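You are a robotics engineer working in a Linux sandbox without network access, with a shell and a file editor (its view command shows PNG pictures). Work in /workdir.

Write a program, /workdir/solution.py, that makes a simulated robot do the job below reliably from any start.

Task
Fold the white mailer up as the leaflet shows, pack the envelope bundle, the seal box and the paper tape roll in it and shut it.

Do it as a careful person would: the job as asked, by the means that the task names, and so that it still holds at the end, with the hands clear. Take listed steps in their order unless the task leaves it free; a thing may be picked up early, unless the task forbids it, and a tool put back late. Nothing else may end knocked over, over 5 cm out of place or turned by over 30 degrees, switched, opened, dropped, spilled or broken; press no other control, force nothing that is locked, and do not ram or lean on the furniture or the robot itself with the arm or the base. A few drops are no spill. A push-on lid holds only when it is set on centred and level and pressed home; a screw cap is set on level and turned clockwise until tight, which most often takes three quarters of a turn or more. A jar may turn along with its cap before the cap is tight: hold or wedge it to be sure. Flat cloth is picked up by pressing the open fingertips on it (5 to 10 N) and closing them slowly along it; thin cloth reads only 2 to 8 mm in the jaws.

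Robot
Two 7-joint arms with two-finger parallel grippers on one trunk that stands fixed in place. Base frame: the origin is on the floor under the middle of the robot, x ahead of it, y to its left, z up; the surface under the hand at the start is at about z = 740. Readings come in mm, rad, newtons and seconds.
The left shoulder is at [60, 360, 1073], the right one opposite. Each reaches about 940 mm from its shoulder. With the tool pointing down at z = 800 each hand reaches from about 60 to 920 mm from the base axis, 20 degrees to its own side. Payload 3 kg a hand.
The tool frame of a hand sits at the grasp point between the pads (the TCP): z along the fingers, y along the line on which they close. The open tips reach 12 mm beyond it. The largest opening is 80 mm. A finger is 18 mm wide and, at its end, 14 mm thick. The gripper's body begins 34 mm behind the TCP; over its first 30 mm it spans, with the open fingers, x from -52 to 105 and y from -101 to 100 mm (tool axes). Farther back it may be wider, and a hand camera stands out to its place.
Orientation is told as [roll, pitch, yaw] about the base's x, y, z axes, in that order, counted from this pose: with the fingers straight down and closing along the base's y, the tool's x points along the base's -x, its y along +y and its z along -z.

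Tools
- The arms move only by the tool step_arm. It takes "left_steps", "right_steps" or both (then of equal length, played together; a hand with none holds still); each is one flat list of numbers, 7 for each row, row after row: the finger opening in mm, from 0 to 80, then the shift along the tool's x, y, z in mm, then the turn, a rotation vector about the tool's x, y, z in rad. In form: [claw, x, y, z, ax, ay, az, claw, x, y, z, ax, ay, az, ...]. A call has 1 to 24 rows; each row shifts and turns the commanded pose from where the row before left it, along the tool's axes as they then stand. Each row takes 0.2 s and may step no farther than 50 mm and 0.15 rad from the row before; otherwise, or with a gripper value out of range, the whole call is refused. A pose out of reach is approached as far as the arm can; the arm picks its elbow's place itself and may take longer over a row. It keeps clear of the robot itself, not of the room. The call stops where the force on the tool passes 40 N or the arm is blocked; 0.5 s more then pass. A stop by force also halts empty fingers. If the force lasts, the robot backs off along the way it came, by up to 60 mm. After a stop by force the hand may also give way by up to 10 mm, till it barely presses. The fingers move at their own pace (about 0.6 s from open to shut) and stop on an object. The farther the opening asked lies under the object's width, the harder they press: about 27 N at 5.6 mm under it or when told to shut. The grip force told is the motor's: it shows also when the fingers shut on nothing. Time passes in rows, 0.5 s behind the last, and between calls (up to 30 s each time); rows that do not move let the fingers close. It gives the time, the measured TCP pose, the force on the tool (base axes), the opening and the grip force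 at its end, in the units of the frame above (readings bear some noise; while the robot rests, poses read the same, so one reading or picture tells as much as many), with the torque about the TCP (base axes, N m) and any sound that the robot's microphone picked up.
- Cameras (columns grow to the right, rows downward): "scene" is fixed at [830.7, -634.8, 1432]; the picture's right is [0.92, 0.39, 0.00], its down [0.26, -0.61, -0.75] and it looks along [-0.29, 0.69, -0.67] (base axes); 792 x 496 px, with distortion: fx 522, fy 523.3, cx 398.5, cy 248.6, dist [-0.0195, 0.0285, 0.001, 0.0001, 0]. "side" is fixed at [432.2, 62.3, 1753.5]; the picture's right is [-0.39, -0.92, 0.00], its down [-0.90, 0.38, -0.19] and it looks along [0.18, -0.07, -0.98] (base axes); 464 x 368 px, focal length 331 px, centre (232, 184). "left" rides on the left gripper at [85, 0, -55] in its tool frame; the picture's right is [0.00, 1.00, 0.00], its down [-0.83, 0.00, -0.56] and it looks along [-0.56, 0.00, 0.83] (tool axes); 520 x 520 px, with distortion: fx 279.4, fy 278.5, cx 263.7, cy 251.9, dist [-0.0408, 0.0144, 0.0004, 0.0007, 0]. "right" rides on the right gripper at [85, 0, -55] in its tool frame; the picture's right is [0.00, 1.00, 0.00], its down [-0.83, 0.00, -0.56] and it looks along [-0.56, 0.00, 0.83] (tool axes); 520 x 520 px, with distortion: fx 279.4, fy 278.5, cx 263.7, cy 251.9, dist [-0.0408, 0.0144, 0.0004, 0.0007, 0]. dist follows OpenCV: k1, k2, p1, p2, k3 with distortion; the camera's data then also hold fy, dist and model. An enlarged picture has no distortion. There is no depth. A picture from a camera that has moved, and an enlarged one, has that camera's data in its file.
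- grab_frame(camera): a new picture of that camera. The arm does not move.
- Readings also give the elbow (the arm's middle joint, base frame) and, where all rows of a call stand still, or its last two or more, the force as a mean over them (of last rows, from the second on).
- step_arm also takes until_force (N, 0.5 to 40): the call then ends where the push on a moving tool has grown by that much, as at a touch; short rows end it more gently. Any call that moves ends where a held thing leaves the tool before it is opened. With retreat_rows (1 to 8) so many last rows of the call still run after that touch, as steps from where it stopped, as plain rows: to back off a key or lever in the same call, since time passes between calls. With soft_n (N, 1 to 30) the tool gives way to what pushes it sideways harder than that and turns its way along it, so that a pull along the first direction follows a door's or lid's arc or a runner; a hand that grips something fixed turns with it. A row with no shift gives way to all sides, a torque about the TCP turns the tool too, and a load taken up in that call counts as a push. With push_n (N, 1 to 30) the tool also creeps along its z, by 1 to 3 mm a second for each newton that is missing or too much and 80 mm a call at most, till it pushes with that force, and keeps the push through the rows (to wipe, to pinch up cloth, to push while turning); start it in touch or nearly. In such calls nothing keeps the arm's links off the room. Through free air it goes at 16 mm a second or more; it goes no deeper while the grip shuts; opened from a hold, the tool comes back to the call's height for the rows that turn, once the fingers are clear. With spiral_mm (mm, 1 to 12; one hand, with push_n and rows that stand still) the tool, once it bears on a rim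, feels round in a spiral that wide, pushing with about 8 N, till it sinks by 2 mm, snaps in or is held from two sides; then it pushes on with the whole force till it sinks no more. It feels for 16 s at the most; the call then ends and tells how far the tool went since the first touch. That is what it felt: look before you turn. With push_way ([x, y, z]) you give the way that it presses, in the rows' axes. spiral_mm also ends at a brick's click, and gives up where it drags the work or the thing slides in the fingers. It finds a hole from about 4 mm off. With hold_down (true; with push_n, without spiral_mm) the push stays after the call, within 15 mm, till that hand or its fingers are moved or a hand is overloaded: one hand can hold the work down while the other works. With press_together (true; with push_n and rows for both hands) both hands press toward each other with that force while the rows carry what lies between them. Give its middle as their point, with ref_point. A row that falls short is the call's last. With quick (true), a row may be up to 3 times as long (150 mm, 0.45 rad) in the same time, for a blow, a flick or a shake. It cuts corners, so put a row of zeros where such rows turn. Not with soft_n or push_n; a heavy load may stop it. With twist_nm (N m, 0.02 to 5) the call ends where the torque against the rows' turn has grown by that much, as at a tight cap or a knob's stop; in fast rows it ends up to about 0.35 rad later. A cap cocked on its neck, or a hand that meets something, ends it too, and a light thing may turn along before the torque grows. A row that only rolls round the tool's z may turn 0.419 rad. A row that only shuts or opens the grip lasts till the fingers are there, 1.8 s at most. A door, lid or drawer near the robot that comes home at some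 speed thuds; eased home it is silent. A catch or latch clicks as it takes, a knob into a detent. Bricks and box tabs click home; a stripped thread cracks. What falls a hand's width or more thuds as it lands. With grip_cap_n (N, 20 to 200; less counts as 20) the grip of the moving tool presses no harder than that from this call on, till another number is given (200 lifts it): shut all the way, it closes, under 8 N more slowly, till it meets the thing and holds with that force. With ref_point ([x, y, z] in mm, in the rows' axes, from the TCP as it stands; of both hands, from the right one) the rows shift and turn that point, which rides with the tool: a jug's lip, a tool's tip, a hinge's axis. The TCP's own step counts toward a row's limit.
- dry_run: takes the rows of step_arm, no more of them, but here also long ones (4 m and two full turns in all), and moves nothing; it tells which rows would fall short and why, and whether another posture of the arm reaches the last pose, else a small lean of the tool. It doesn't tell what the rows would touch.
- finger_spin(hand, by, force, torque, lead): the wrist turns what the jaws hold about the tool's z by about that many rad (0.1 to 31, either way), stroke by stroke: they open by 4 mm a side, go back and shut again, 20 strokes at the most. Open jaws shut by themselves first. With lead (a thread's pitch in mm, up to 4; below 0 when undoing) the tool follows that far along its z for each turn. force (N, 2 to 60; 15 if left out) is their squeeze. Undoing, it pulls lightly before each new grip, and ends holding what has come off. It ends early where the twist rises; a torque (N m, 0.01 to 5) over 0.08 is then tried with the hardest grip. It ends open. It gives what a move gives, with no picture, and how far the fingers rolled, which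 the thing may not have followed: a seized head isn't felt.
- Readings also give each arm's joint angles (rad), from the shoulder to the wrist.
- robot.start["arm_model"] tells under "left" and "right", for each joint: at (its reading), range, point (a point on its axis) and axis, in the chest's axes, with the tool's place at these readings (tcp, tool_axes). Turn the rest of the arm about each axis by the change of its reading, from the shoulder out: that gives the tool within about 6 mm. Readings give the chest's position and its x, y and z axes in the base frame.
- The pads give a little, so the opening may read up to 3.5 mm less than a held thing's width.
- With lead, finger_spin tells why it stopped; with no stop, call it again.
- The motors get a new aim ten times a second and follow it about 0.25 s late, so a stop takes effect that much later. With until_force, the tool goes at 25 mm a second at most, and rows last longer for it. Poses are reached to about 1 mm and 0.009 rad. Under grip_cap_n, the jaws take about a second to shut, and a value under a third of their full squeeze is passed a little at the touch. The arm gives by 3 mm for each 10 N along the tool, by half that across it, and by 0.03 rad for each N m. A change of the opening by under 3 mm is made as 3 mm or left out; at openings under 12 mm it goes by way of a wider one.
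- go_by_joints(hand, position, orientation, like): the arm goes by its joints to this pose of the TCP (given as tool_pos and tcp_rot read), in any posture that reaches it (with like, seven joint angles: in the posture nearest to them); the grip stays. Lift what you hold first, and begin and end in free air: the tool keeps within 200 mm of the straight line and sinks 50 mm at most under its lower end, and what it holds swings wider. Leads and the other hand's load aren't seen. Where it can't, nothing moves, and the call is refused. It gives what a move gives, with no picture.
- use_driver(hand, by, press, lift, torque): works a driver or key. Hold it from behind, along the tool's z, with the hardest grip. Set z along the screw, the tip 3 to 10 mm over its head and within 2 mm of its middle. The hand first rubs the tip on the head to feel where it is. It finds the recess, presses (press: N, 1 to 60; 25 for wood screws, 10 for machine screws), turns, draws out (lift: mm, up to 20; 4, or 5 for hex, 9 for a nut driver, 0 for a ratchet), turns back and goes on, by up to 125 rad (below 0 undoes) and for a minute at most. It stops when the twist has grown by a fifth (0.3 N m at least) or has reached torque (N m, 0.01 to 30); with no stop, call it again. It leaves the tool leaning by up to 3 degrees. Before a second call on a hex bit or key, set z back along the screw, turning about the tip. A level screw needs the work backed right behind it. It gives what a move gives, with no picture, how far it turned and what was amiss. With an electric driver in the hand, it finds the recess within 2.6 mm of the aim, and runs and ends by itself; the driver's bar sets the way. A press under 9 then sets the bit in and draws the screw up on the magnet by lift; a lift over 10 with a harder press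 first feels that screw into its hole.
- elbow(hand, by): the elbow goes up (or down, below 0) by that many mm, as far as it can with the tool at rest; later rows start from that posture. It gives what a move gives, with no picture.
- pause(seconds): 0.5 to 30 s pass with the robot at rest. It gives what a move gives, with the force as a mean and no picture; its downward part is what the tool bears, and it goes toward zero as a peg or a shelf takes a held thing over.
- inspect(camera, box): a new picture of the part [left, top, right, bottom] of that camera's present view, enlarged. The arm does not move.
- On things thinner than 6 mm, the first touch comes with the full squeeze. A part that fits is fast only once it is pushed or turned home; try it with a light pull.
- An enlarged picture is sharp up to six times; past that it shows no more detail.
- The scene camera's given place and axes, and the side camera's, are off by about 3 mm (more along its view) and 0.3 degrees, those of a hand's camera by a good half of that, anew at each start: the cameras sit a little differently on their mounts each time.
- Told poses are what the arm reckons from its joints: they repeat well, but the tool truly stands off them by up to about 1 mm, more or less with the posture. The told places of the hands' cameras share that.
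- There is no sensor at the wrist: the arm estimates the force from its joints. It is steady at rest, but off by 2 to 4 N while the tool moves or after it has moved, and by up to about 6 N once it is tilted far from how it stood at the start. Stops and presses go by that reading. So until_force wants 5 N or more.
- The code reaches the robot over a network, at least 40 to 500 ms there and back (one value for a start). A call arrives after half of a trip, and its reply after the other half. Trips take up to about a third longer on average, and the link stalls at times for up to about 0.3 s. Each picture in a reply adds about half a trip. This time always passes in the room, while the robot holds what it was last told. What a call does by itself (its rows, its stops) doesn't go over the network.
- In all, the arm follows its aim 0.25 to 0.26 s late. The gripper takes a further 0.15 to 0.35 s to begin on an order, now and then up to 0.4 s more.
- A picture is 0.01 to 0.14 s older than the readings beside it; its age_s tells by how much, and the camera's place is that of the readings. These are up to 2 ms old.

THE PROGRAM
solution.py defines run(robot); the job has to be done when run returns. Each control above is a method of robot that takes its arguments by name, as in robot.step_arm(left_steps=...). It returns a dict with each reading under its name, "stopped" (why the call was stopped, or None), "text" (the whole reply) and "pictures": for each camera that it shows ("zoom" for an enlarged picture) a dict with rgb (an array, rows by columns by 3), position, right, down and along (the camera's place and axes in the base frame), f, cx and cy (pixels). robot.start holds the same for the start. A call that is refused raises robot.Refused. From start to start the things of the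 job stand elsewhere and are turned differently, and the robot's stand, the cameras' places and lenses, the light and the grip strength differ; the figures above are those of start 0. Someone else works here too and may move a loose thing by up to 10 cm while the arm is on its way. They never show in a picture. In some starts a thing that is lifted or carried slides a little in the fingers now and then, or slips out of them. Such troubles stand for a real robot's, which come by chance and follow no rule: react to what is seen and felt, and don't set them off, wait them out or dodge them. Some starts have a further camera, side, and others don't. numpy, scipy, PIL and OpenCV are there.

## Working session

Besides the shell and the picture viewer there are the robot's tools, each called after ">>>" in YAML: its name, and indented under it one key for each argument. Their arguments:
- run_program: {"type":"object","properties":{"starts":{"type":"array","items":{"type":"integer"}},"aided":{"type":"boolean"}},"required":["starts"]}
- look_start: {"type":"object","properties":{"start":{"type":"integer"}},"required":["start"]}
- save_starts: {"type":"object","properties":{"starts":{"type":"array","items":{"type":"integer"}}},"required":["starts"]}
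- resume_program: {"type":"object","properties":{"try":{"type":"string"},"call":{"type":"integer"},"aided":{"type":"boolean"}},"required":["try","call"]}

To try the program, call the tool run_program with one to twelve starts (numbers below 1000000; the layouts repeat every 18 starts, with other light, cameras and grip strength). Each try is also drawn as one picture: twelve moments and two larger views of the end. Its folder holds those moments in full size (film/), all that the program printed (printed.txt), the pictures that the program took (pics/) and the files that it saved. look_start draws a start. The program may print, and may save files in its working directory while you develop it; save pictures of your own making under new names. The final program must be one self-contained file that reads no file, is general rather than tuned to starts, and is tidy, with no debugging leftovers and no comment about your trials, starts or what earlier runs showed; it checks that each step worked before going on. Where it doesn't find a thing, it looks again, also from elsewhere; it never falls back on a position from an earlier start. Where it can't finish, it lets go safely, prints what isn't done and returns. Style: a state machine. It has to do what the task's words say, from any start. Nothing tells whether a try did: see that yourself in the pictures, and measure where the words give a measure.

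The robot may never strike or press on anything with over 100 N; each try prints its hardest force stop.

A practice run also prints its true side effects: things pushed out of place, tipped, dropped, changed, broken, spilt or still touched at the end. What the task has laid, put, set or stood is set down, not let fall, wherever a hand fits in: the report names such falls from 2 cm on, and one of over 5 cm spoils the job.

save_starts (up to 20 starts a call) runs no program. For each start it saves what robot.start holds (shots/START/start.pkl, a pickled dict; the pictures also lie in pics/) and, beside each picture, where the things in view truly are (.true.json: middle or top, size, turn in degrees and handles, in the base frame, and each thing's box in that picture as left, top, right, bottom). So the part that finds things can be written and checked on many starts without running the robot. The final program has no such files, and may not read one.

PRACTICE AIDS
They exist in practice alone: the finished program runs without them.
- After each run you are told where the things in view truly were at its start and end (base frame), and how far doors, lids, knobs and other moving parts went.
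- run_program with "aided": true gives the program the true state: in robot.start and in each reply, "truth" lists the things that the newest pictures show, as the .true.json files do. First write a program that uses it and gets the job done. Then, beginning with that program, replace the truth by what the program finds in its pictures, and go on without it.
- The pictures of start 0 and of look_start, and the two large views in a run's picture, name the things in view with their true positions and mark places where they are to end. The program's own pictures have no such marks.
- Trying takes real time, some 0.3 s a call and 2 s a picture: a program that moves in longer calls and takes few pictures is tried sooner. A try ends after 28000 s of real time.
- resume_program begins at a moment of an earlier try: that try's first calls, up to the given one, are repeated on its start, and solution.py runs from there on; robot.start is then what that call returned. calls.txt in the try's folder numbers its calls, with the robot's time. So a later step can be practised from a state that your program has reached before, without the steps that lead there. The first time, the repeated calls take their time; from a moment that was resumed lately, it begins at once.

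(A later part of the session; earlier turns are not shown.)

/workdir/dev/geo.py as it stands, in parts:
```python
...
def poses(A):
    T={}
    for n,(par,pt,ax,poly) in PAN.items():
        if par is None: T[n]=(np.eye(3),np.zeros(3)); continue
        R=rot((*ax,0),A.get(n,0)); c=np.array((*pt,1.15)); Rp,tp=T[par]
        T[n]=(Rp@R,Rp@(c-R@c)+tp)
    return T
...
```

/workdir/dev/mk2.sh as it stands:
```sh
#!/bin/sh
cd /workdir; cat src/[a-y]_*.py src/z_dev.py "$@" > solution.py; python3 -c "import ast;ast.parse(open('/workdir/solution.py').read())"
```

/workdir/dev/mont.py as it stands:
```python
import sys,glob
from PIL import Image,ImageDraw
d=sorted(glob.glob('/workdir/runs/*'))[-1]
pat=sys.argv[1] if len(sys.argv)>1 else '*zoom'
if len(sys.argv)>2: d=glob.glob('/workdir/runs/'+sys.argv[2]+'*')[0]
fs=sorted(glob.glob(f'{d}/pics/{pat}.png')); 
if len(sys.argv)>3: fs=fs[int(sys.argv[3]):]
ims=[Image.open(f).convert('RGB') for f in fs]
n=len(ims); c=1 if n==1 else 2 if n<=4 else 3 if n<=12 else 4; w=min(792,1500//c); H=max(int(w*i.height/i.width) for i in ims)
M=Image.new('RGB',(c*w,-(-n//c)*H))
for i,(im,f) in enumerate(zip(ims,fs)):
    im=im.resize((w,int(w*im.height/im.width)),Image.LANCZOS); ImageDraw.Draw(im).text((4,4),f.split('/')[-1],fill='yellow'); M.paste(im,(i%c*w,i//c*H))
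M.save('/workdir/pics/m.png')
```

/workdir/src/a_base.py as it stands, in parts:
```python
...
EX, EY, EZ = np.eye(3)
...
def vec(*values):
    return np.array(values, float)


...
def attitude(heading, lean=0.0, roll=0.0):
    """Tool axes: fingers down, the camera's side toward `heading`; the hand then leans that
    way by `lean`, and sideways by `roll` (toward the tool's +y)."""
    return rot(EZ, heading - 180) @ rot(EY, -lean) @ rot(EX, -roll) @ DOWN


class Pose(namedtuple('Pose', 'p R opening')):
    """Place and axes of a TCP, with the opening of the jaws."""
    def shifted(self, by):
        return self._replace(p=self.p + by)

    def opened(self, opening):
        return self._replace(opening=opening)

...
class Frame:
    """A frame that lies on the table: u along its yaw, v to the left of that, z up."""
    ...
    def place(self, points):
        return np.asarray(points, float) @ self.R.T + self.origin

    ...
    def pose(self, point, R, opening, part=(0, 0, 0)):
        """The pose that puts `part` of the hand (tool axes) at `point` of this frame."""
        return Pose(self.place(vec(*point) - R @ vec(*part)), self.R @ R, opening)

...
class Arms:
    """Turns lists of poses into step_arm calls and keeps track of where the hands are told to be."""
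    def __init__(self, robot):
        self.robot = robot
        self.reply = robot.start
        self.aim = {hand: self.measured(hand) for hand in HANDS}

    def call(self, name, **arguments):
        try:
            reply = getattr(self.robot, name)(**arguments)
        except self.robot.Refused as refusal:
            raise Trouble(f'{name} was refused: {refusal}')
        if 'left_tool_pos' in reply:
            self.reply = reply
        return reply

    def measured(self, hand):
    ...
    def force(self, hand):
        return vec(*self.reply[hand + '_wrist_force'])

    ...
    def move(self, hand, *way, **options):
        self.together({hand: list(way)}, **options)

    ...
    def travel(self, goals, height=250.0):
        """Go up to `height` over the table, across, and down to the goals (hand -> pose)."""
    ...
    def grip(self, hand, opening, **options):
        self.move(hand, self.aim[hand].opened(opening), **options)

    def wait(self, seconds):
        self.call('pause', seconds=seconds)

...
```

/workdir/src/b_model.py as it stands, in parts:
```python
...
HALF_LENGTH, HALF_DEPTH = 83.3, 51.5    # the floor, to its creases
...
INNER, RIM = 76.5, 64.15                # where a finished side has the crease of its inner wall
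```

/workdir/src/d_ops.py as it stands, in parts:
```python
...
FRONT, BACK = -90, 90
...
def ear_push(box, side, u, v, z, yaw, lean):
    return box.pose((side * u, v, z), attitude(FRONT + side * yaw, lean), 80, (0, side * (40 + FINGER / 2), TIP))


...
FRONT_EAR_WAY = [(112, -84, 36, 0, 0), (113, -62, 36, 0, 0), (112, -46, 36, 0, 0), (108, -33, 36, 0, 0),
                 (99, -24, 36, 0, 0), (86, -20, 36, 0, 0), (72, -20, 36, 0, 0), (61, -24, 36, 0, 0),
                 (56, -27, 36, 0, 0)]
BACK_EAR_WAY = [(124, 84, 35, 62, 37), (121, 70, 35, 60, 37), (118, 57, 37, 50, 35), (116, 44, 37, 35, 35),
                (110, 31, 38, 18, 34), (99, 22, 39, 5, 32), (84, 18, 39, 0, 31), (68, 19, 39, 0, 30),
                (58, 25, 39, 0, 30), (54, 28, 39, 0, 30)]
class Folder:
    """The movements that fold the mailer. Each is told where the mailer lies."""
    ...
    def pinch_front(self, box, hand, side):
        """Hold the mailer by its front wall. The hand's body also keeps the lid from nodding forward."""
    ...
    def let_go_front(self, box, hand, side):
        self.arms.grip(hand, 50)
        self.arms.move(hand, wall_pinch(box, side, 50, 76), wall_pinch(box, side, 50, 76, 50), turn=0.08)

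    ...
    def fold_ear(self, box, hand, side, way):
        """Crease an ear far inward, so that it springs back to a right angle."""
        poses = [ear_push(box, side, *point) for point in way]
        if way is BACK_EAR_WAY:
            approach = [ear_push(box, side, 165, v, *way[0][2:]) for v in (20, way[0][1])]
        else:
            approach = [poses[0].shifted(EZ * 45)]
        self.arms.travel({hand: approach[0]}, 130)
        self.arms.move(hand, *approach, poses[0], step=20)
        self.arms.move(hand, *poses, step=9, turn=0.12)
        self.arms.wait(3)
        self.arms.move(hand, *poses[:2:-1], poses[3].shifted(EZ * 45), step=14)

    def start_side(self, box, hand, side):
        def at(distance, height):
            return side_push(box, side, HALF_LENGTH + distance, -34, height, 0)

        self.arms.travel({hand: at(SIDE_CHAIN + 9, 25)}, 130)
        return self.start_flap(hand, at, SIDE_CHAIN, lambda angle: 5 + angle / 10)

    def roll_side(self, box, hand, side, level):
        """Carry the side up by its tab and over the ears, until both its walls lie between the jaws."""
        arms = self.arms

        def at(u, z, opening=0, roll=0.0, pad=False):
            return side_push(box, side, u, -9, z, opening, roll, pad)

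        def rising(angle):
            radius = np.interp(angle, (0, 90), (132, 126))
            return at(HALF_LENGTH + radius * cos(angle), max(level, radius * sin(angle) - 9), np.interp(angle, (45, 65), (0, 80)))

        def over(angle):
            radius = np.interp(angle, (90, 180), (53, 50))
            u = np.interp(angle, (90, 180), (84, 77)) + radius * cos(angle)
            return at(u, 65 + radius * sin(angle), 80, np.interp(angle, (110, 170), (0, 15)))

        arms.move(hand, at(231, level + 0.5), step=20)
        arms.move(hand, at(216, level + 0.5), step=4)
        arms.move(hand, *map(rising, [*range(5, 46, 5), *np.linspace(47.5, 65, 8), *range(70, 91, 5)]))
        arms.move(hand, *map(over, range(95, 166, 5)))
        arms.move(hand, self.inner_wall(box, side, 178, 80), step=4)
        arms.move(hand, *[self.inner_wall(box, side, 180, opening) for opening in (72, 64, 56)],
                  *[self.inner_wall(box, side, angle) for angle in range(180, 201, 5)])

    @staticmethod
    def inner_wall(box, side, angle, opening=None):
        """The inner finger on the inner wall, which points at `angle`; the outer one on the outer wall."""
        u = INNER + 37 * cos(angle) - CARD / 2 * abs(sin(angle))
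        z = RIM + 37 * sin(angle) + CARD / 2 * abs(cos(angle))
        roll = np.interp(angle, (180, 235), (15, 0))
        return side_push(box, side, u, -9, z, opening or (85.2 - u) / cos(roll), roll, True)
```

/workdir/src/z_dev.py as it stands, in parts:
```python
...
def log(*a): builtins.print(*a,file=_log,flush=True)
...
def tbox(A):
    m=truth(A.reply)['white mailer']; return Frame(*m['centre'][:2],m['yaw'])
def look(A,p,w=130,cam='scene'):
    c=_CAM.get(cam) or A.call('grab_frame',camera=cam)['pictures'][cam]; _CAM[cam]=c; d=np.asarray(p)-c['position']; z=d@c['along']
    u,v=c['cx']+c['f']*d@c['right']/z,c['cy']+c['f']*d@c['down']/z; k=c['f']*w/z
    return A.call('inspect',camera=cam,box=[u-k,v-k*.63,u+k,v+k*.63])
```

View /workdir/pics/m.png

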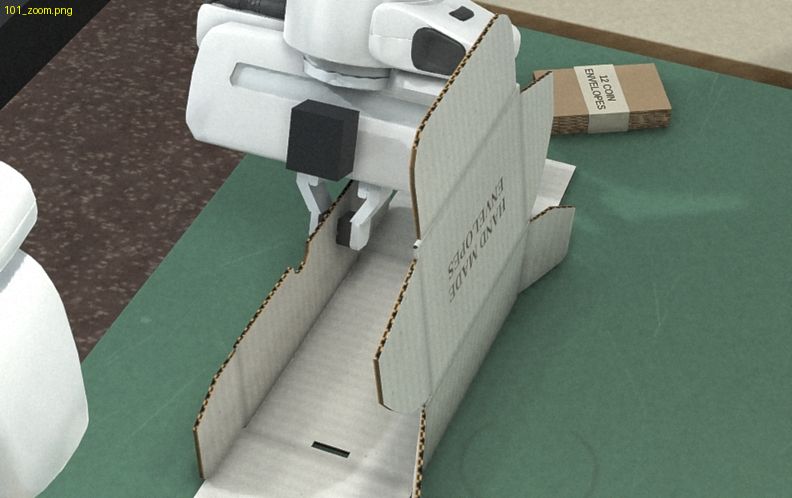

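```bash
cd /workdir && cat > dev/e22.py <<'E'
def run(robot):
    A=Arms(robot); W=Folder(A); A.aim['left']=A.aim['left'].opened(0)
    A.call('grab_frame',camera='side'); B=tbox(A)
    W.fold_ear(B,'right',1,FRONT_EAR_WAY)
    W.fold_ear(tbox(A),'right',1,BACK_EAR_WAY)
    B=tbox(A)
    level=W.start_side(B,'right',1); log('level',level)
    A.call('grab_frame',camera='side')
    W.roll_side(tbox(A),'right',1,level)
    look(A,B.place((60,0,60)),150); A.wait(1)
E
dev/mk2.sh dev/e22.py; tail -3 runs/032*/calls.txt | cut -c1-150
```

```text
75 177.7 s grab_frame
76 178.0 s inspect
77 179.8 s pause
```

>>> resume_program:
  try: "032_start0"
  call: 77
  aided: true

```text
start 0: the program ran to its end; ended at 251 s after 31 calls; force stops 0; side effects: post box front is still touched; post box right side is still touched; post box right inner is still touched; picture: runs/033_start0/film.png
truly, at the start (base frame, mm): white mailer middle [577.0, 17.0, 742.0], turned -116.0 degrees; envelope bundle middle [601.0, 285.0, 748.0], turned -61.0 degrees; white mailer inside top [580.0, 15.0, 743.0], turned -116.0 degrees; seal box middle [458.0, 253.0, 748.0], turned 26.0 degrees; paper tape roll middle [612.0, -287.0, 748.0], turned 27.0 degrees; white mailer right inner wall middle [497.0, -149.0, 742.0], turned to -0.0 degrees (shut 90.0, open 0.0); white mailer right wall top middle [512.0, -118.0, 742.0], turned to -0.0 degrees (shut 90.0, open 0.0); white mailer right outer wall middle [527.0, -87.0, 742.0], turned to -0.0 degrees (shut 90.0, open 0.0); white mailer left inner wall middle [657.0, 182.0, 741.0], turned to -0.0 degrees (shut 90.0, open 0.0); white mailer right back ear middle [606.0, -111.0, 741.0], turned to 0.0 degrees (shut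 90.0, open 0.0); white mailer left wall top middle [642.0, 152.0, 741.0], turned to -0.0 degrees (shut 90.0, open 0.0); white mailer right front ear middle [459.0, -40.0, 742.0], turned to 0.0 degrees (shut 90.0, open 0.0); white mailer left front ear middle [548.0, 145.0, 742.0], turned to -0.0 degrees (shut 90.0, open 0.0); white mailer right lid wing middle [683.0, -140.0, 741.0], turned to 0.0 degrees (shut 90.0, open 0.0); gusset envelope left flap middle [599.0, -381.0, 741.0], turned to -0.0 degrees (shut 90.0, open 0.0); white mailer left outer wall middle [627.0, 120.0, 742.0], turned to -0.0 degrees (shut 90.0, open 0.0)
truly, at the end (base frame, mm): white mailer middle [561.0, -1.0, 741.0], turned -90.0 degrees; envelope bundle middle [601.0, 285.0, 748.0], turned -61.0 degrees; white mailer inside top [565.0, -1.0, 743.0], turned -90.0 degrees; paper tape roll middle [684.0, -314.0, 748.0], turned 25.0 degrees; white mailer right wall top middle [561.0, -80.0, 805.0], turned to 83.5 degrees (shut 90.0, open 0.0); white mailer right inner wall middle [561.0, -48.0, 795.0], turned to 26.0 degrees (shut 90.0, open 0.0); white mailer right outer wall middle [561.0, -84.0, 773.0], turned to 90.4 degrees (shut 90.0, open 0.0); white mailer right front ear middle [532.0, -81.0, 772.0], turned to 90.0 degrees (shut 90.0, open 0.0); white mailer right back ear middle [595.0, -78.0, 775.0], turned to 97.5 degrees (shut 90.0, open 0.0); white mailer front wall middle [509.0, -1.0, 773.0], turned to 88.6 degrees (shut 90.0, open 0.0); white mailer left outer wall middle [561.0, 114.0, 742.0], turned to 0.1 degrees (shut 90.0, open 0.0); white mailer right lid wing middle [623.0, -96.0, 854.0], turned to 0.0 degrees (shut 90.0, open 0.0); white mailer back wall middle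 [617.0, -1.0, 773.0], turned to 81.3 degrees (shut 90.0, open 0.0); white mailer lid middle [622.0, -1.0, 854.0], turned to 8.3 degrees (shut 90.0, open 0.0); white mailer left back ear middle [624.0, 101.0, 770.0], turned to -19.3 degrees (shut 90.0, open 0.0); white mailer left lid wing middle [622.0, 94.0, 854.0], turned to 0.3 degrees (shut 90.0, open 0.0)
truly, parts that move: white mailer right inner wall turns from 90 (shut) to 0 (open) degrees: -0 at the start, -0.9 to 26 on the way, 26 at the end; white mailer right wall top turns from 90 (shut) to 0 (open) degrees: -0 at the start, -0.4 to 83.5 on the way, 83.5 at the end; white mailer right outer wall turns from 90 (shut) to 0 (open) degrees: -0 at the start, -1.5 to 90.4 on the way, 90.4 at the end; white mailer left inner wall turns from 90 (shut) to 0 (open) degrees: -0 at the start, -0 to -0 on the way, -0 at the end; white mailer right back ear turns from 90 (shut) to 0 (open) degrees: 0 at the start, -39.6 to 149.1 on the way, 97.5 at the end; white mailer left wall top turns from 90 (shut) to 0 (open) degrees: -0 at the start, -0 to -0 on the way, 0 at the end; white mailer right front ear turns from 90 (shut) to 0 (open) degrees: 0 at the start, -14.7 to 154.8 on the way, 90 at the end; white mailer left front ear turns from 90 (shut) to 0 (open) degrees: -0 at the start, -14.7 to -0 on the way, -0.9 at the end
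```

```bash
cd /workdir && dev/L 70 | grep -v feel_table;  python3 dev/mont.py '*zoom' 033 -1
```

```text
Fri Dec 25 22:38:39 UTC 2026
/workdir/runs/033_start0
[2] 184s fold_ear:455 R[ 477 -160  832]F[-2  3  2]o80 | ([561.0, -1.0, 742.0], -90.0, 0) bw=86 fw=88 lbe=-19  
[3] 185s fold_ear:455 R[ 478 -160  833]F[-2  2  1]o80 | ([561.0, -1.0, 742.0], -90.0, 0) bw=86 fw=88 lbe=-19  
[4] 187s fold_ear:456 R[ 476 -160  788]F[-2  1  2]o80 | ([561.0, -1.0, 742.0], -90.0, 0) bw=85 fw=88 lbe=-19  
[5] 191s fold_ear:457 R[ 534 -103  788]F[ 0 -1  0]o80 | ([561.0, -1.0, 742.0], -90.0, 0) bw=84 fw=88 rbe=-19 rfe=154  
[6] 194s fold_ear:458  | ([561.0, -1.0, 742.0], -90.0, 0) bw=84 fw=88 rbe=-19 rfe=155  
[7] 197s fold_ear:459 R[ 528 -156  832]F[-2  3 -1]o80 | ([561.0, -1.0, 742.0], -90.0, 0) bw=84 fw=88 lbe=-19 rfe=89  
[8] 201s fold_ear:455 R[ 619 -194  784]F[0 0 2]o80 | ([561.0, -1.0, 742.0], -90.0, 0) bw=84 fw=88 lbe=-19 rbe=-19  
[9] 202s fold_ear:455 R[ 619 -194  784]F[0 0 2]o80 | ([561.0, -1.0, 742.0], -90.0, 0) bw=84 fw=88 lbe=-19 rbe=-19  
[10] 205s fold_ear:456 R[ 683 -153  784]F[-3  0  0]o80 | ([561.0, -1.0, 742.0], -90.0, 0) bw=84 fw=88 lbe=-19 rbe=-19  
[11] 210s fold_ear:457 R[ 583 -102  789]F[-2  1  2]o80 | ([562.0, 0.0, 742.0], -90.0, 0) bw=85 fw=88 rbe=149 rfe=89  
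[12] 213s fold_ear:458  | ([562.0, 0.0, 742.0], -90.0, 0) bw=84 fw=88 rbe=149 rfe=89  
[13] 217s fold_ear:459 R[ 626 -160  832]F[-2  3  0]o80 | ([561.0, -1.0, 742.0], -90.0, 0) bw=80 fw=88 lbe=-19 rbe=85  
[14] 221s start_side:465 R[ 528 -238  776]F[-2  1  0]o0 | ([561.0, -1.0, 742.0], -90.0, 0) bw=81 fw=88 lbe=-19 rfe=89  
[15] 222s start_side:465 R[ 527 -239  776]F[-2  2  1]o0 | ([561.0, -1.0, 742.0], -90.0, 0) bw=81 fw=88 lbe=-19 rfe=89  
[19] 228s start_flap:363 R[ 527 -227  752]F[-2 -8 -1]o0 | ([562.0, 1.0, 742.0], -90.0, 0) bw=81 fw=89 lbe=-19 rfe=89  
[20] 231s start_flap:364 R[ 527 -203  817]F[ 0 -2  0]o0 | ([561.0, 0.0, 742.0], -90.0, 0) bw=81 fw=89 lbe=-19 rfe=89 riw=15 row=13 rwt=23  
[21] 233s start_flap:365 R[ 527 -243  757]F[-4  1  0]o0 | ([561.0, -1.0, 742.0], -90.0, 0) bw=81 fw=88 lbe=-19 rfe=89 rwt=5  
level 0.30000000000002275
[23] 234s roll_side:484 R[ 552 -245  752]F[-4  0  2]o0 | ([561.0, -1.0, 742.0], -90.0, 0) bw=81 fw=88 lbe=-19 rfe=89 rwt=5  
[24] 236s roll_side:485 R[ 552 -232  752]F[-2 -2  1]o0 | ([561.0, -1.0, 742.0], -90.0, 0) bw=81 fw=89 lbe=-19 rfe=89 rwt=5  
[25] 241s roll_side:486 R[ 553 -138  869]F[-2  0  0]o80 | ([561.0, -1.0, 742.0], -90.0, 0) bw=81 fw=89 rbe=85 rfe=89 riw=12 row=66 rwt=40  
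[26] 245s roll_side:487 R[552 -85 817]F[-4  0  3]o80 | ([561.0, -1.0, 742.0], -90.0, 0) bw=81 fw=89 l=8 rbe=88 rfe=89 riw=13 row=84 rwt=74  
[27] 246s roll_side:488 R[552 -82 808]F[-2  1  4]o80 | ([561.0, -1.0, 742.0], -90.0, 0) bw=81 fw=89 l=8 rbe=88 rfe=89 riw=13 row=85 rwt=82  
[28] 249s roll_side:489 R[552 -66 802]F[-2  1  6]o45 | ([561.0, -1.0, 741.0], -90.0, 0) bw=81 fw=89 l=8 rbe=98 rfe=90 riw=26 row=90 rwt=83  
[31] 251s   | ([561.0, -1.0, 742.0], -90.0, 0) bw=81 fw=89 lbe=-19 l=8 rbe=98 rfe=90 riw=26 row=90 rwt=84  
```

```bash
cd /workdir && cat > dev/e23.py <<'E'
def run(robot):
    A=Arms(robot); W=Folder(A); A.aim['left']=A.aim['left'].opened(0)
    A.call('grab_frame',camera='side'); B=Frame(561,-1,-90); h='right'
    for a0 in (200,220,240,255):
        A.move(h,*[W.inner_wall(B,1,a) for a in range(a0+5,min(a0+21,a0+16 if a0>=240 else 999),5)])
    look(A,B.place((60,0,60)),150); A.wait(1)
    A.grip(h,6); A.wait(1)
    look(A,B.place((60,0,60)),150)
    A.grip(h,50); A.wait(1)
    look(A,B.place((60,0,60)),150)
E
dev/mk2.sh dev/e23.py; tail -1 runs/033*/calls.txt | cut -c1-150
```

```text
108 251.1 s pause
```

>>> resume_program:
  try: "033_start0"
  call: 108
  aided: true

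```text
start 0: the program ran to its end; ended at 267 s after 14 calls; force stops 0; side effects: post box front is still touched; picture: runs/034_start0/film.png
truly, at the start (base frame, mm): white mailer middle [577.0, 17.0, 742.0], turned -116.0 degrees; envelope bundle middle [601.0, 285.0, 748.0], turned -61.0 degrees; white mailer inside top [580.0, 15.0, 743.0], turned -116.0 degrees; seal box middle [458.0, 253.0, 748.0], turned 26.0 degrees; paper tape roll middle [612.0, -287.0, 748.0], turned 27.0 degrees; white mailer right inner wall middle [497.0, -149.0, 742.0], turned to -0.0 degrees (shut 90.0, open 0.0); white mailer right wall top middle [512.0, -118.0, 742.0], turned to -0.0 degrees (shut 90.0, open 0.0); white mailer right outer wall middle [527.0, -87.0, 742.0], turned to -0.0 degrees (shut 90.0, open 0.0); white mailer left inner wall middle [657.0, 182.0, 741.0], turned to -0.0 degrees (shut 90.0, open 0.0); white mailer right back ear middle [606.0, -111.0, 741.0], turned to 0.0 degrees (shut 90.0, open 0.0); white mailer left wall top middle [642.0, 152.0, 741.0], turned to -0.0 degrees (shut 90.0, open 0.0); white mailer right front ear middle [459.0, -40.0, 742.0], turned to 0.0 degrees (shut 90.0, open 0.0); white mailer left front ear middle [548.0, 145.0, 742.0], turned to -0.0 degrees (shut 90.0, open 0.0); white mailer right lid wing middle [683.0, -140.0, 741.0], turned to 0.0 degrees (shut 90.0, open 0.0); gusset envelope left flap middle [599.0, -381.0, 741.0], turned to -0.0 degrees (shut 90.0, open 0.0); white mailer left outer wall middle [627.0, 120.0, 742.0], turned to -0.0 degrees (shut 90.0, open 0.0)
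truly, at the end (base frame, mm): white mailer middle [561.0, -1.0, 742.0], turned -90.0 degrees; envelope bundle middle [601.0, 285.0, 748.0], turned -61.0 degrees; white mailer inside top [565.0, -1.0, 743.0], turned -90.0 degrees; paper tape roll middle [684.0, -314.0, 748.0], turned 25.0 degrees; white mailer right inner wall middle [561.0, -77.0, 776.0], turned to 104.6 degrees (shut 90.0, open 0.0); white mailer right outer wall middle [561.0, -84.0, 773.0], turned to 89.7 degrees (shut 90.0, open 0.0); white mailer right front ear middle [531.0, -81.0, 772.0], turned to 89.5 degrees (shut 90.0, open 0.0); white mailer right wall top middle [561.0, -81.0, 806.0], turned to 74.5 degrees (shut 90.0, open 0.0); white mailer right back ear middle [594.0, -81.0, 774.0], turned to 89.4 degrees (shut 90.0, open 0.0); white mailer left front ear middle [509.0, 102.0, 772.0], turned to -0.9 degrees (shut 90.0, open 0.0); white mailer front wall middle [509.0, -1.0, 773.0], turned to 88.6 degrees (shut 90.0, open 0.0); white mailer left outer wall middle [561.0, 114.0, 742.0], turned to 0.1 degrees (shut 90.0, open 0.0); white mailer back wall middle [617.0, -1.0, 773.0], turned to 82.1 degrees (shut 90.0, open 0.0); white mailer right lid wing middle [621.0, -96.0, 854.0], turned to 0.0 degrees (shut 90.0, open 0.0); white mailer left back ear middle [624.0, 100.0, 770.0], turned to -19.3 degrees (shut 90.0, open 0.0); white mailer lid middle [621.0, -1.0, 854.0], turned to 8.3 degrees (shut 90.0, open 0.0)
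truly, parts that move: white mailer right inner wall turns from 90 (shut) to 0 (open) degrees: -0 at the start, -0.9 to 105.8 on the way, 104.6 at the end; white mailer right wall top turns from 90 (shut) to 0 (open) degrees: -0 at the start, -0.4 to 83.6 on the way, 74.5 at the end; white mailer right outer wall turns from 90 (shut) to 0 (open) degrees: -0 at the start, -0 to 90.4 on the way, 89.7 at the end; white mailer left inner wall turns from 90 (shut) to 0 (open) degrees: -0 at the start, -0 to -0 on the way, -0 at the end; white mailer right back ear turns from 90 (shut) to 0 (open) degrees: 0 at the start, -19.4 to 149.1 on the way, 89.4 at the end; white mailer left wall top turns from 90 (shut) to 0 (open) degrees: -0 at the start, -0 to -0 on the way, 0 at the end; white mailer right front ear turns from 90 (shut) to 0 (open) degrees: 0 at the start, -0.9 to 154.8 on the way, 89.5 at the end; white mailer left front ear turns from 90 (shut) to 0 (open) degrees: -0 at the start, -0.9 to -0 on the way, -0.9 at the end
```

```bash
cd /workdir && dev/L 70 | grep -v feel_table;  python3 dev/mont.py '*zoom' 034 -3
```

```text
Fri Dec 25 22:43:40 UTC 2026
/workdir/runs/034_start0
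[2] 253s  R[552 -69 793]F[-3 -1  5]o37 | ([561.0, -1.0, 742.0], -90.0, 0) bw=82 fw=89 l=8 rbe=96 rfe=90 riw=47 row=90 rwt=84  
[3] 254s  R[552 -73 785]F[-3  1  4]o27 | ([561.0, -1.0, 742.0], -90.0, 0) bw=82 fw=89 rbe=94 rfe=90 riw=69 row=90 rwt=83  
[4] 256s  R[552 -77 780]F[-2  2  4]o20 | ([561.0, -1.0, 742.0], -90.0, 0) bw=82 fw=89 rbe=93 rfe=90 riw=81 row=90 rwt=84  
[5] 257s  R[552 -80 780]F[-3  5  5]o13 | ([561.0, -1.0, 741.0], -90.0, 0) bw=82 fw=89 rbe=90 rfe=90 riw=102 row=90 rwt=71  
[8] 259s   | ([561.0, -1.0, 742.0], -90.0, 0) bw=82 fw=89 rbe=89 rfe=90 riw=106 row=90 rwt=73  
[9] 261s  R[552 -82 777]F[-2  2  0]o9 | ([561.0, -1.0, 742.0], -90.0, 0) bw=82 fw=89 rbe=90 rfe=90 riw=106 row=90 rwt=74  
[10] 262s   | ([561.0, -1.0, 742.0], -90.0, 0) bw=82 fw=89 rbe=90 rfe=90 riw=106 row=90 rwt=74  
[12] 264s  R[551 -82 777]F[-2  2  0]o50 | ([561.0, -1.0, 742.0], -90.0, 0) bw=82 fw=89 rbe=89 rfe=90 riw=105 row=90 rwt=74  
[13] 266s   | ([561.0, -1.0, 742.0], -90.0, 0) bw=82 fw=89 rbe=89 rfe=90 riw=105 row=90 rwt=74  
```

View /workdir/pics/m.png

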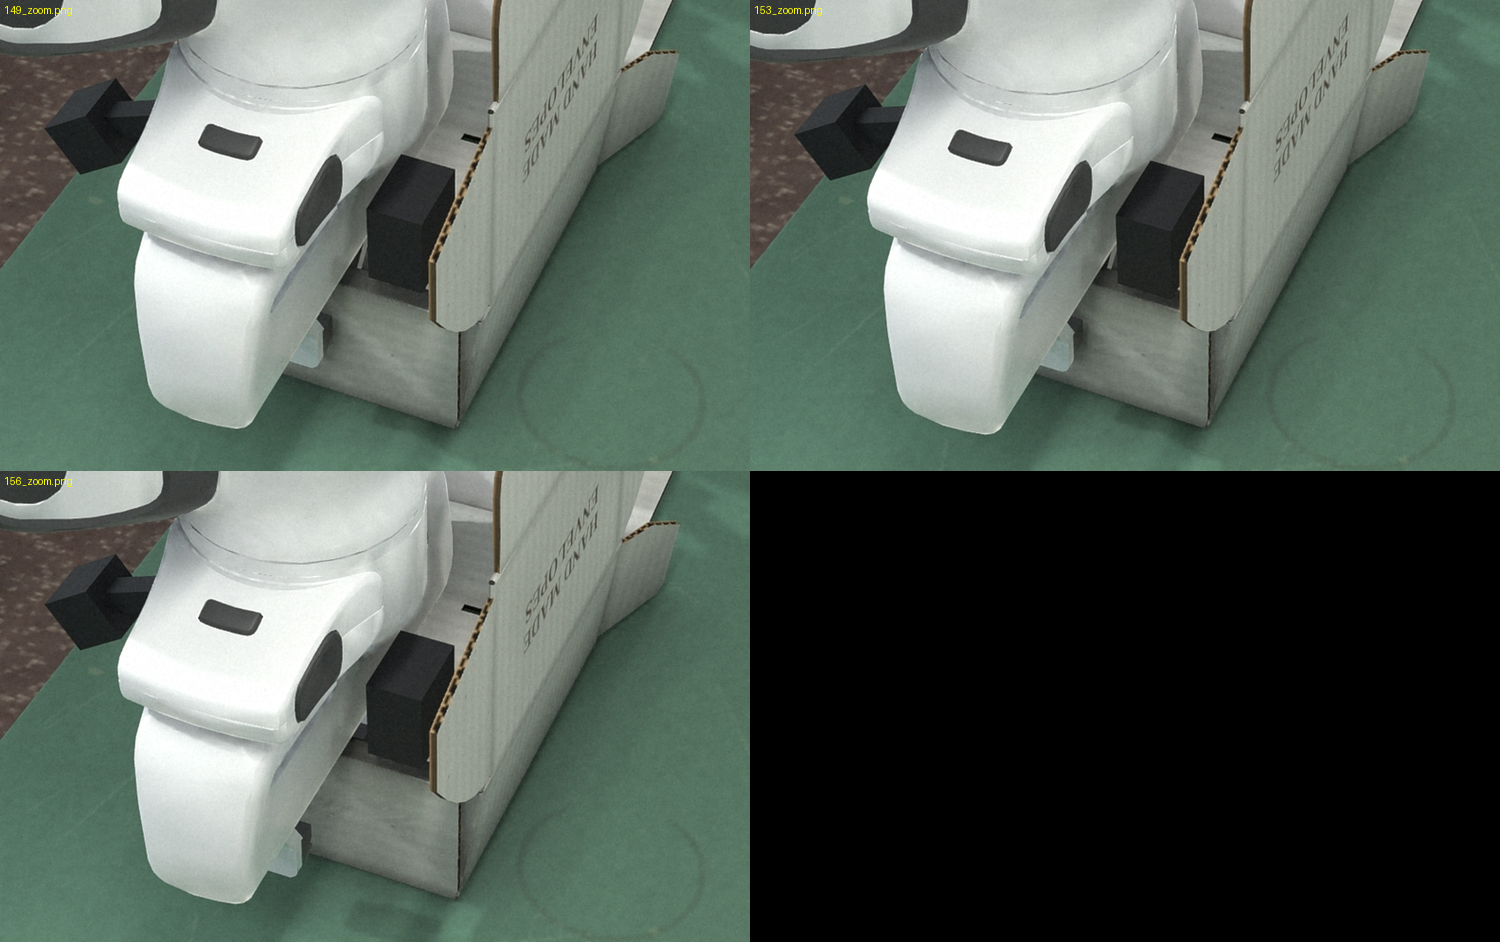

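```bash
cd /workdir && cat > dev/e24.py <<'E'
def run(robot):
    A=Arms(robot); W=Folder(A); A.aim['left']=A.aim['left'].opened(0)
    A.call('grab_frame',camera='side'); B=Frame(561,-1,-90); h='right'
    A.grip(h,14)
    p=A.aim[h]
    for i in range(5):
        A.move(h,p.shifted(-EZ*2.5*(i+1)),step=2); log(A.reply['text'][-200:] if i==0 else '')
        if A.force(h)[2]>22: break
    A.wait(2)
    A.move(h,p); A.grip(h,50); A.wait(1)
    A.move(h,A.aim[h].shifted(EZ*60))
    A.travel({h:Pose(B.place((60,-100,200)),attitude(180+20,-0),80)})
    A.call('grab_frame',camera='right'); A.wait(1)
    look(A,B.place((60,0,60)),120)
E
dev/mk2.sh dev/e24.py; tail -1 runs/034*/calls.txt | cut -c1-150
```

```text
122 266.4 s inspect
```

>>> resume_program:
  try: "034_start0"
  call: 122
  aided: true

```text
start 0: the program ran to its end; ended at 288 s after 18 calls; force stops 0; side effects: post box front is still touched; picture: runs/035_start0/film.png
truly, at the start (base frame, mm): white mailer middle [577.0, 17.0, 742.0], turned -116.0 degrees; envelope bundle middle [601.0, 285.0, 748.0], turned -61.0 degrees; white mailer inside top [580.0, 15.0, 743.0], turned -116.0 degrees; seal box middle [458.0, 253.0, 748.0], turned 26.0 degrees; paper tape roll middle [612.0, -287.0, 748.0], turned 27.0 degrees; white mailer right inner wall middle [497.0, -149.0, 742.0], turned to -0.0 degrees (shut 90.0, open 0.0); white mailer right wall top middle [512.0, -118.0, 742.0], turned to -0.0 degrees (shut 90.0, open 0.0); white mailer right outer wall middle [527.0, -87.0, 742.0], turned to -0.0 degrees (shut 90.0, open 0.0); white mailer left inner wall middle [657.0, 182.0, 741.0], turned to -0.0 degrees (shut 90.0, open 0.0); white mailer right back ear middle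 [606.0, -111.0, 741.0], turned to 0.0 degrees (shut 90.0, open 0.0); white mailer left wall top middle [642.0, 152.0, 741.0], turned to -0.0 degrees (shut 90.0, open 0.0); white mailer right front ear middle [459.0, -40.0, 742.0], turned to 0.0 degrees (shut 90.0, open 0.0); white mailer left front ear middle [548.0, 145.0, 742.0], turned to -0.0 degrees (shut 90.0, open 0.0); white mailer right lid wing middle [683.0, -140.0, 741.0], turned to 0.0 degrees (shut 90.0, open 0.0); gusset envelope left flap middle [599.0, -381.0, 741.0], turned to -0.0 degrees (shut 90.0, open 0.0); white mailer left outer wall middle [627.0, 120.0, 742.0], turned to -0.0 degrees (shut 90.0, open 0.0)
truly, at the end (base frame, mm): white mailer middle [561.0, -1.0, 742.0], turned -90.0 degrees; envelope bundle middle [601.0, 285.0, 748.0], turned -61.0 degrees; white mailer inside top [565.0, -1.0, 743.0], turned -90.0 degrees; paper tape roll middle [684.0, -314.0, 748.0], turned 25.0 degrees; white mailer left front ear middle [509.0, 102.0, 772.0], turned to -0.8 degrees (shut 90.0, open 0.0); white mailer front wall middle [509.0, -1.0, 773.0], turned to 88.9 degrees (shut 90.0, open 0.0); white mailer left outer wall middle [561.0, 114.0, 742.0], turned to 0.1 degrees (shut 90.0, open 0.0); white mailer back wall middle [613.0, -1.0, 773.0], turned to 88.6 degrees (shut 90.0, open 0.0); white mailer left back ear middle [621.0, 100.0, 771.0], turned to -19.3 degrees (shut 90.0, open 0.0); white mailer left lid wing middle [609.0, 94.0, 854.0], turned to 0.3 degrees (shut 90.0, open 0.0); white mailer lid middle [609.0, -1.0, 854.0], turned to 6.7 degrees (shut 90.0, open 0.0); white mailer right front ear middle [531.0, -81.0, 772.0], turned to 89.4 degrees (shut 90.0, open 0.0);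 white mailer right inner wall middle [561.0, -77.0, 774.0], turned to 90.7 degrees (shut 90.0, open 0.0); white mailer right wall top middle [561.0, -81.0, 805.0], turned to 88.7 degrees (shut 90.0, open 0.0); white mailer left inner wall middle [561.0, 183.0, 742.0], turned to -0.0 degrees (shut 90.0, open 0.0); white mailer right outer wall middle [561.0, -85.0, 773.0], turned to 89.5 degrees (shut 90.0, open 0.0)
truly, parts that move: white mailer right inner wall turns from 90 (shut) to 0 (open) degrees: -0 at the start, -0 to 105.8 on the way, 90.7 at the end; white mailer right wall top turns from 90 (shut) to 0 (open) degrees: -0 at the start, -0 to 88.7 on the way, 88.7 at the end; white mailer right outer wall turns from 90 (shut) to 0 (open) degrees: -0 at the start, -0 to 90.4 on the way, 89.5 at the end; white mailer left inner wall turns from 90 (shut) to 0 (open) degrees: -0 at the start, -0 to -0 on the way, -0 at the end; white mailer right back ear turns from 90 (shut) to 0 (open) degrees: 0 at the start, 0 to 97.5 on the way, 89.4 at the end; white mailer left wall top turns from 90 (shut) to 0 (open) degrees: -0 at the start, -0 to -0 on the way, -0 at the end; white mailer right front ear turns from 90 (shut) to 0 (open) degrees: 0 at the start, 0 to 90 on the way, 89.4 at the end; white mailer left front ear turns from 90 (shut) to 0 (open) degrees: -0 at the start, -0.9 to -0 on the way, -0.8 at the end
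```

```bash
cd /workdir && dev/L 70 | grep -v feel_table;  python3 dev/mont.py '*zoom' 035 -1
```

```text
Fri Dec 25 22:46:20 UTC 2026
/workdir/runs/035_start0
[2] 268s  R[551 -82 777]F[-2  2  0]o14 | ([561.0, -1.0, 742.0], -90.0, 0) bw=82 fw=89 lbe=-19 l=8 rbe=89 rfe=90 riw=105 row=90 rwt=74  
[3] 269s  R[551 -81 775]F[-2  2  1]o14 | ([561.0, -1.0, 742.0], -90.0, 0) bw=82 fw=89 lbe=-19 l=8 rbe=89 rfe=90 riw=105 row=90 rwt=74  
right joints allow a turn about the tool's z of: [2.269, -4.887]
chest position: [0.1, 0.0, 1073.0]
chest axes: [[1.0, 0.0, 0.0], [0.0, 1.0, 0.0], [0.0, 0.0, 1.0]]
stops so far: 1, the hardest at 40 N
[4] 270s  R[551 -81 773]F[-2  2  1]o14 | ([561.0, -1.0, 742.0], -90.0, 0) bw=82 fw=88 lbe=-19 l=8 rbe=89 rfe=90 riw=104 row=90 rwt=75  

[5] 271s  R[551 -81 772]F[-4  1  4]o14 | ([561.0, -1.0, 742.0], -90.0, 0) bw=82 fw=89 lbe=-19 l=8 rbe=89 rfe=90 riw=100 row=90 rwt=79  

[6] 272s  R[552 -81 772]F[-4  2  9]o14 | ([561.0, -1.0, 742.0], -90.0, 0) bw=82 fw=89 lbe=-19 l=8 rbe=89 rfe=89 riw=99 row=90 rwt=80  ['heard: click']

[7] 274s  R[552 -80 771]F[-6  1 12]o14 | ([561.0, -1.0, 742.0], -90.0, 0) bw=88 fw=89 lbe=-19 l=8 rbe=90 rfe=90 riw=91 row=90 rwt=89  

[8] 276s   | ([561.0, -1.0, 742.0], -90.0, 0) bw=88 fw=89 lbe=-19 l=8 rbe=90 rfe=90 riw=91 row=90 rwt=89  
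[9] 277s  R[551 -81 778]F[-5  2 -2]o14 | ([561.0, -1.0, 742.0], -90.0, 0) bw=89 fw=89 lbe=-19 l=8 rbe=89 rfe=89 riw=91 row=90 rwt=89  
[10] 278s  R[552 -81 778]F[-5  2 -1]o50 | ([561.0, -1.0, 742.0], -90.0, 0) bw=89 fw=89 lbe=-19 l=8 rbe=89 rfe=89 riw=91 row=90 rwt=89  
[11] 280s   | ([561.0, -1.0, 742.0], -90.0, 0) bw=89 fw=89 lbe=-19 l=8 rbe=89 rfe=89 riw=91 row=90 rwt=89  
[12] 281s  R[551 -82 838]F[-1  3  1]o50 | ([561.0, -1.0, 742.0], -90.0, 0) bw=89 fw=89 lbe=-19 l=6 rbe=89 rfe=89 riw=91 row=90 rwt=89  
[13] 284s  R[462 -61 941]F[-1  1  2]o80 | ([561.0, -1.0, 742.0], -90.0, 0) bw=89 fw=89 lbe=-19 l=7 rfe=89 riw=91 row=90 rwt=89  
[14] 285s  R[461 -61 940]F[-1  2  2]o80 | ([561.0, -1.0, 742.0], -90.0, 0) bw=89 fw=89 lbe=-19 l=7 rfe=89 riw=91 row=90 rwt=89  
[16] 288s   | ([561.0, -1.0, 742.0], -90.0, 0) bw=89 fw=89 lbe=-19 l=7 rfe=89 riw=91 row=90 rwt=89  
```

View /workdir/pics/m.png

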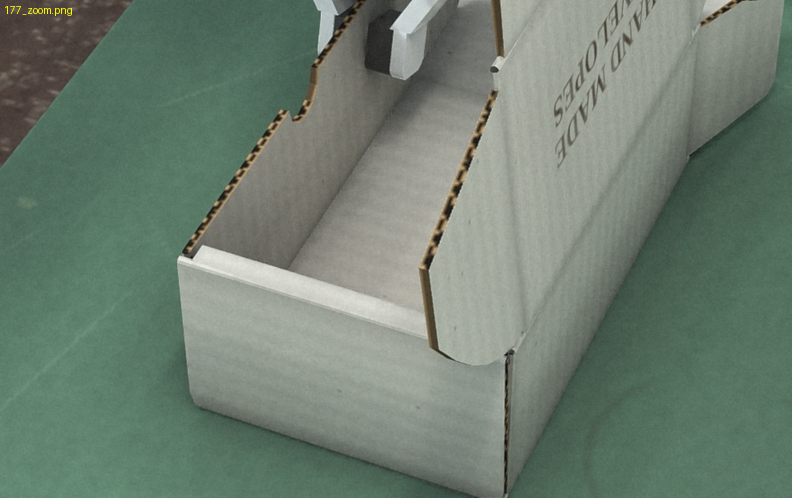

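```bash
cd /workdir
python3 - <<'E'
s=open('src/a_base.py').read()
s=s.replace("""        self.reply = robot.start
""","""        self.reply = robot.start
        self.clicks = 0
""")
s=s.replace("""            self.reply = reply
        return reply""","""            self.reply = reply
        self.clicks += any('click' in line for line in reply['text'].splitlines() if line.startswith('heard'))
        return reply""")
open('src/a_base.py','w').write(s)
s=open('src/d_ops.py').read()
s=s.replace("""                  *[self.inner_wall(box, side, angle) for angle in range(180, 201, 5)])
""","""                  *[self.inner_wall(box, side, angle) for angle in range(180, 271, 5)])

    def lock_side(self, box, hand, side):
        \"\"\"Squeeze the double wall, then press its rim with the palm so that the tab enters its slot.\"\"\"
        arms = self.arms

        def astride(z, opening):
            return box.pose((side * (INNER + HALF_LENGTH) / 2, -9, z), attitude(FRONT), opening)

        arms.move(hand, astride(38, 12), astride(38, 6), astride(38, 6))
        arms.move(hand, astride(36, 13), astride(31, 13), astride(23, 13), astride(23, 13), astride(23, 13), step=2)
        arms.move(hand, astride(38, 13), astride(38, 60), astride(38, 60), astride(38, 60))

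    def leave_side(self, box, hand, side):
        self.arms.move(hand, box.pose((side * 80, -20, 105), attitude(FRONT), 60))
""")
s=s.replace("*poses[:2:-1], poses[3].shifted(EZ * 45), step=14)","*poses[:3:-1], poses[4].shifted(box.R @ vec(0, -12 * (way is BACK_EAR_WAY), 45)), step=14)")
open('src/d_ops.py','w').write(s)
E
cat > dev/e25.py <<'E'
def run(robot):
    A=Arms(robot); W=Folder(A); A.aim['left']=A.aim['left'].opened(0)
    A.call('grab_frame',camera='side'); B=tbox(A)
    W.let_go_front(B,'left',-1)
    A.travel({'left':ear_push(B,-1,*FRONT_EAR_WAY[0]).shifted(EZ*160)})
    A.call('grab_frame',camera='side'); B=tbox(A)
    W.pinch_front(B,'right',1); h='left'
    W.fold_ear(tbox(A),h,-1,FRONT_EAR_WAY)
    W.fold_ear(tbox(A),h,-1,BACK_EAR_WAY)
    B=tbox(A)
    level=W.start_side(B,h,-1); log('level',level)
    A.call('grab_frame',camera='side'); B=tbox(A)
    W.roll_side(B,h,-1,level); W.lock_side(B,h,-1); W.leave_side(B,h,-1)
    A.travel({h:Pose(vec(480,300,990),attitude(180),80)})
    W.let_go_front(B,'right',1)
    A.travel({'right':Pose(vec(430,-300,990),attitude(180),80)})
    A.call('grab_frame',camera='side')
    look(A,B.place((0,0,80)),200); A.wait(1)
E
dev/mk2.sh dev/e25.py; tail -1 runs/035*/calls.txt | cut -c1-150
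```

```text
140 287.9 s inspect
```

>>> resume_program:
  try: "035_start0"
  call: 140
  aided: true

```text
start 0: the program ran to its end; ended at 400 s after 51 calls; force stops 0; side effects: none; picture: runs/036_start0/film.png
truly, at the start (base frame, mm): white mailer middle [577.0, 17.0, 742.0], turned -116.0 degrees; envelope bundle middle [601.0, 285.0, 748.0], turned -61.0 degrees; white mailer inside top [580.0, 15.0, 743.0], turned -116.0 degrees; seal box middle [458.0, 253.0, 748.0], turned 26.0 degrees; paper tape roll middle [612.0, -287.0, 748.0], turned 27.0 degrees; white mailer right inner wall middle [497.0, -149.0, 742.0], turned to -0.0 degrees (shut 90.0, open 0.0); white mailer right wall top middle [512.0, -118.0, 742.0], turned to -0.0 degrees (shut 90.0, open 0.0); white mailer right outer wall middle [527.0, -87.0, 742.0], turned to -0.0 degrees (shut 90.0, open 0.0); white mailer left inner wall middle [657.0, 182.0, 741.0], turned to -0.0 degrees (shut 90.0, open 0.0); white mailer right back ear middle [606.0, -111.0, 741.0], turned to 0.0 degrees (shut 90.0, open 0.0); white mailer left wall top middle [642.0, 152.0, 741.0], turned to -0.0 degrees (shut 90.0, open 0.0); white mailer right front ear middle [459.0, -40.0, 742.0], turned to 0.0 degrees (shut 90.0, open 0.0); white mailer left front ear middle [548.0, 145.0, 742.0], turned to -0.0 degrees (shut 90.0, open 0.0); white mailer right lid wing middle [683.0, -140.0, 741.0], turned to 0.0 degrees (shut 90.0, open 0.0); gusset envelope left flap middle [599.0, -381.0, 741.0], turned to -0.0 degrees (shut 90.0, open 0.0); white mailer left outer wall middle [627.0, 120.0, 742.0], turned to -0.0 degrees (shut 90.0, open 0.0)
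truly, at the end (base frame, mm): white mailer middle [560.0, -1.0, 741.0], turned -90.0 degrees; envelope bundle middle [601.0, 285.0, 748.0], turned -61.0 degrees; white mailer inside top [564.0, -1.0, 743.0], turned -90.0 degrees; seal box middle [458.0, 253.0, 748.0], turned 26.0 degrees; paper tape roll middle [684.0, -314.0, 748.0], turned 25.0 degrees; white mailer left wall top middle [559.0, 122.0, 793.0], turned to 54.0 degrees (shut 90.0, open 0.0); white mailer left lid wing middle [607.0, 95.0, 854.0], turned to 0.1 degrees (shut 90.0, open 0.0); white mailer left inner wall middle [559.0, 95.0, 812.0], turned to 44.9 degrees (shut 90.0, open 0.0); white mailer right lid wing middle [609.0, -95.0, 854.0], turned to -0.5 degrees (shut 90.0, open 0.0); white mailer left outer wall middle [559.0, 103.0, 766.0], turned to 50.1 degrees (shut 90.0, open 0.0); gusset envelope left flap middle [599.0, -381.0, 741.0], turned to -0.0 degrees (shut 90.0, open 0.0); white mailer left front ear middle [530.0, 80.0, 772.0], turned to 88.4 degrees (shut 90.0, open 0.0); white mailer right wall top middle [561.0, -81.0, 805.0], turned to 88.5 degrees (shut 90.0, open 0.0); gusset envelope left gusset middle [599.0, -410.0, 741.0], turned to -0.0 degrees (shut 90.0, open 0.0); gusset envelope bottom flap middle [483.0, -500.0, 741.0], turned to 0.0 degrees (shut 90.0, open 0.0); white mailer left back ear middle [589.0, 80.0, 772.0], turned to 88.6 degrees (shut 90.0, open 0.0)
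truly, parts that move: white mailer right inner wall turns from 90 (shut) to 0 (open) degrees: -0 at the start, -0 to 104.6 on the way, 90.9 at the end; white mailer right wall top turns from 90 (shut) to 0 (open) degrees: -0 at the start, -0 to 88.7 on the way, 88.5 at the end; white mailer right outer wall turns from 90 (shut) to 0 (open) degrees: -0 at the start, -0 to 90.3 on the way, 89.5 at the end; white mailer left inner wall turns from 90 (shut) to 0 (open) degrees: -0 at the start, -1.6 to 79.3 on the way, 44.9 at the end; white mailer right back ear turns from 90 (shut) to 0 (open) degrees: 0 at the start, 0 to 89.8 on the way, 89.4 at the end; white mailer left wall top turns from 90 (shut) to 0 (open) degrees: -0 at the start, -0 to 91.2 on the way, 54 at the end; white mailer right front ear turns from 90 (shut) to 0 (open) degrees: 0 at the start, 0 to 89.8 on the way, 89.4 at the end; white mailer left front ear turns from 90 (shut) to 0 (open) degrees: -0 at the start, -0.9 to 154.8 on the way, 88.4 at the end
```

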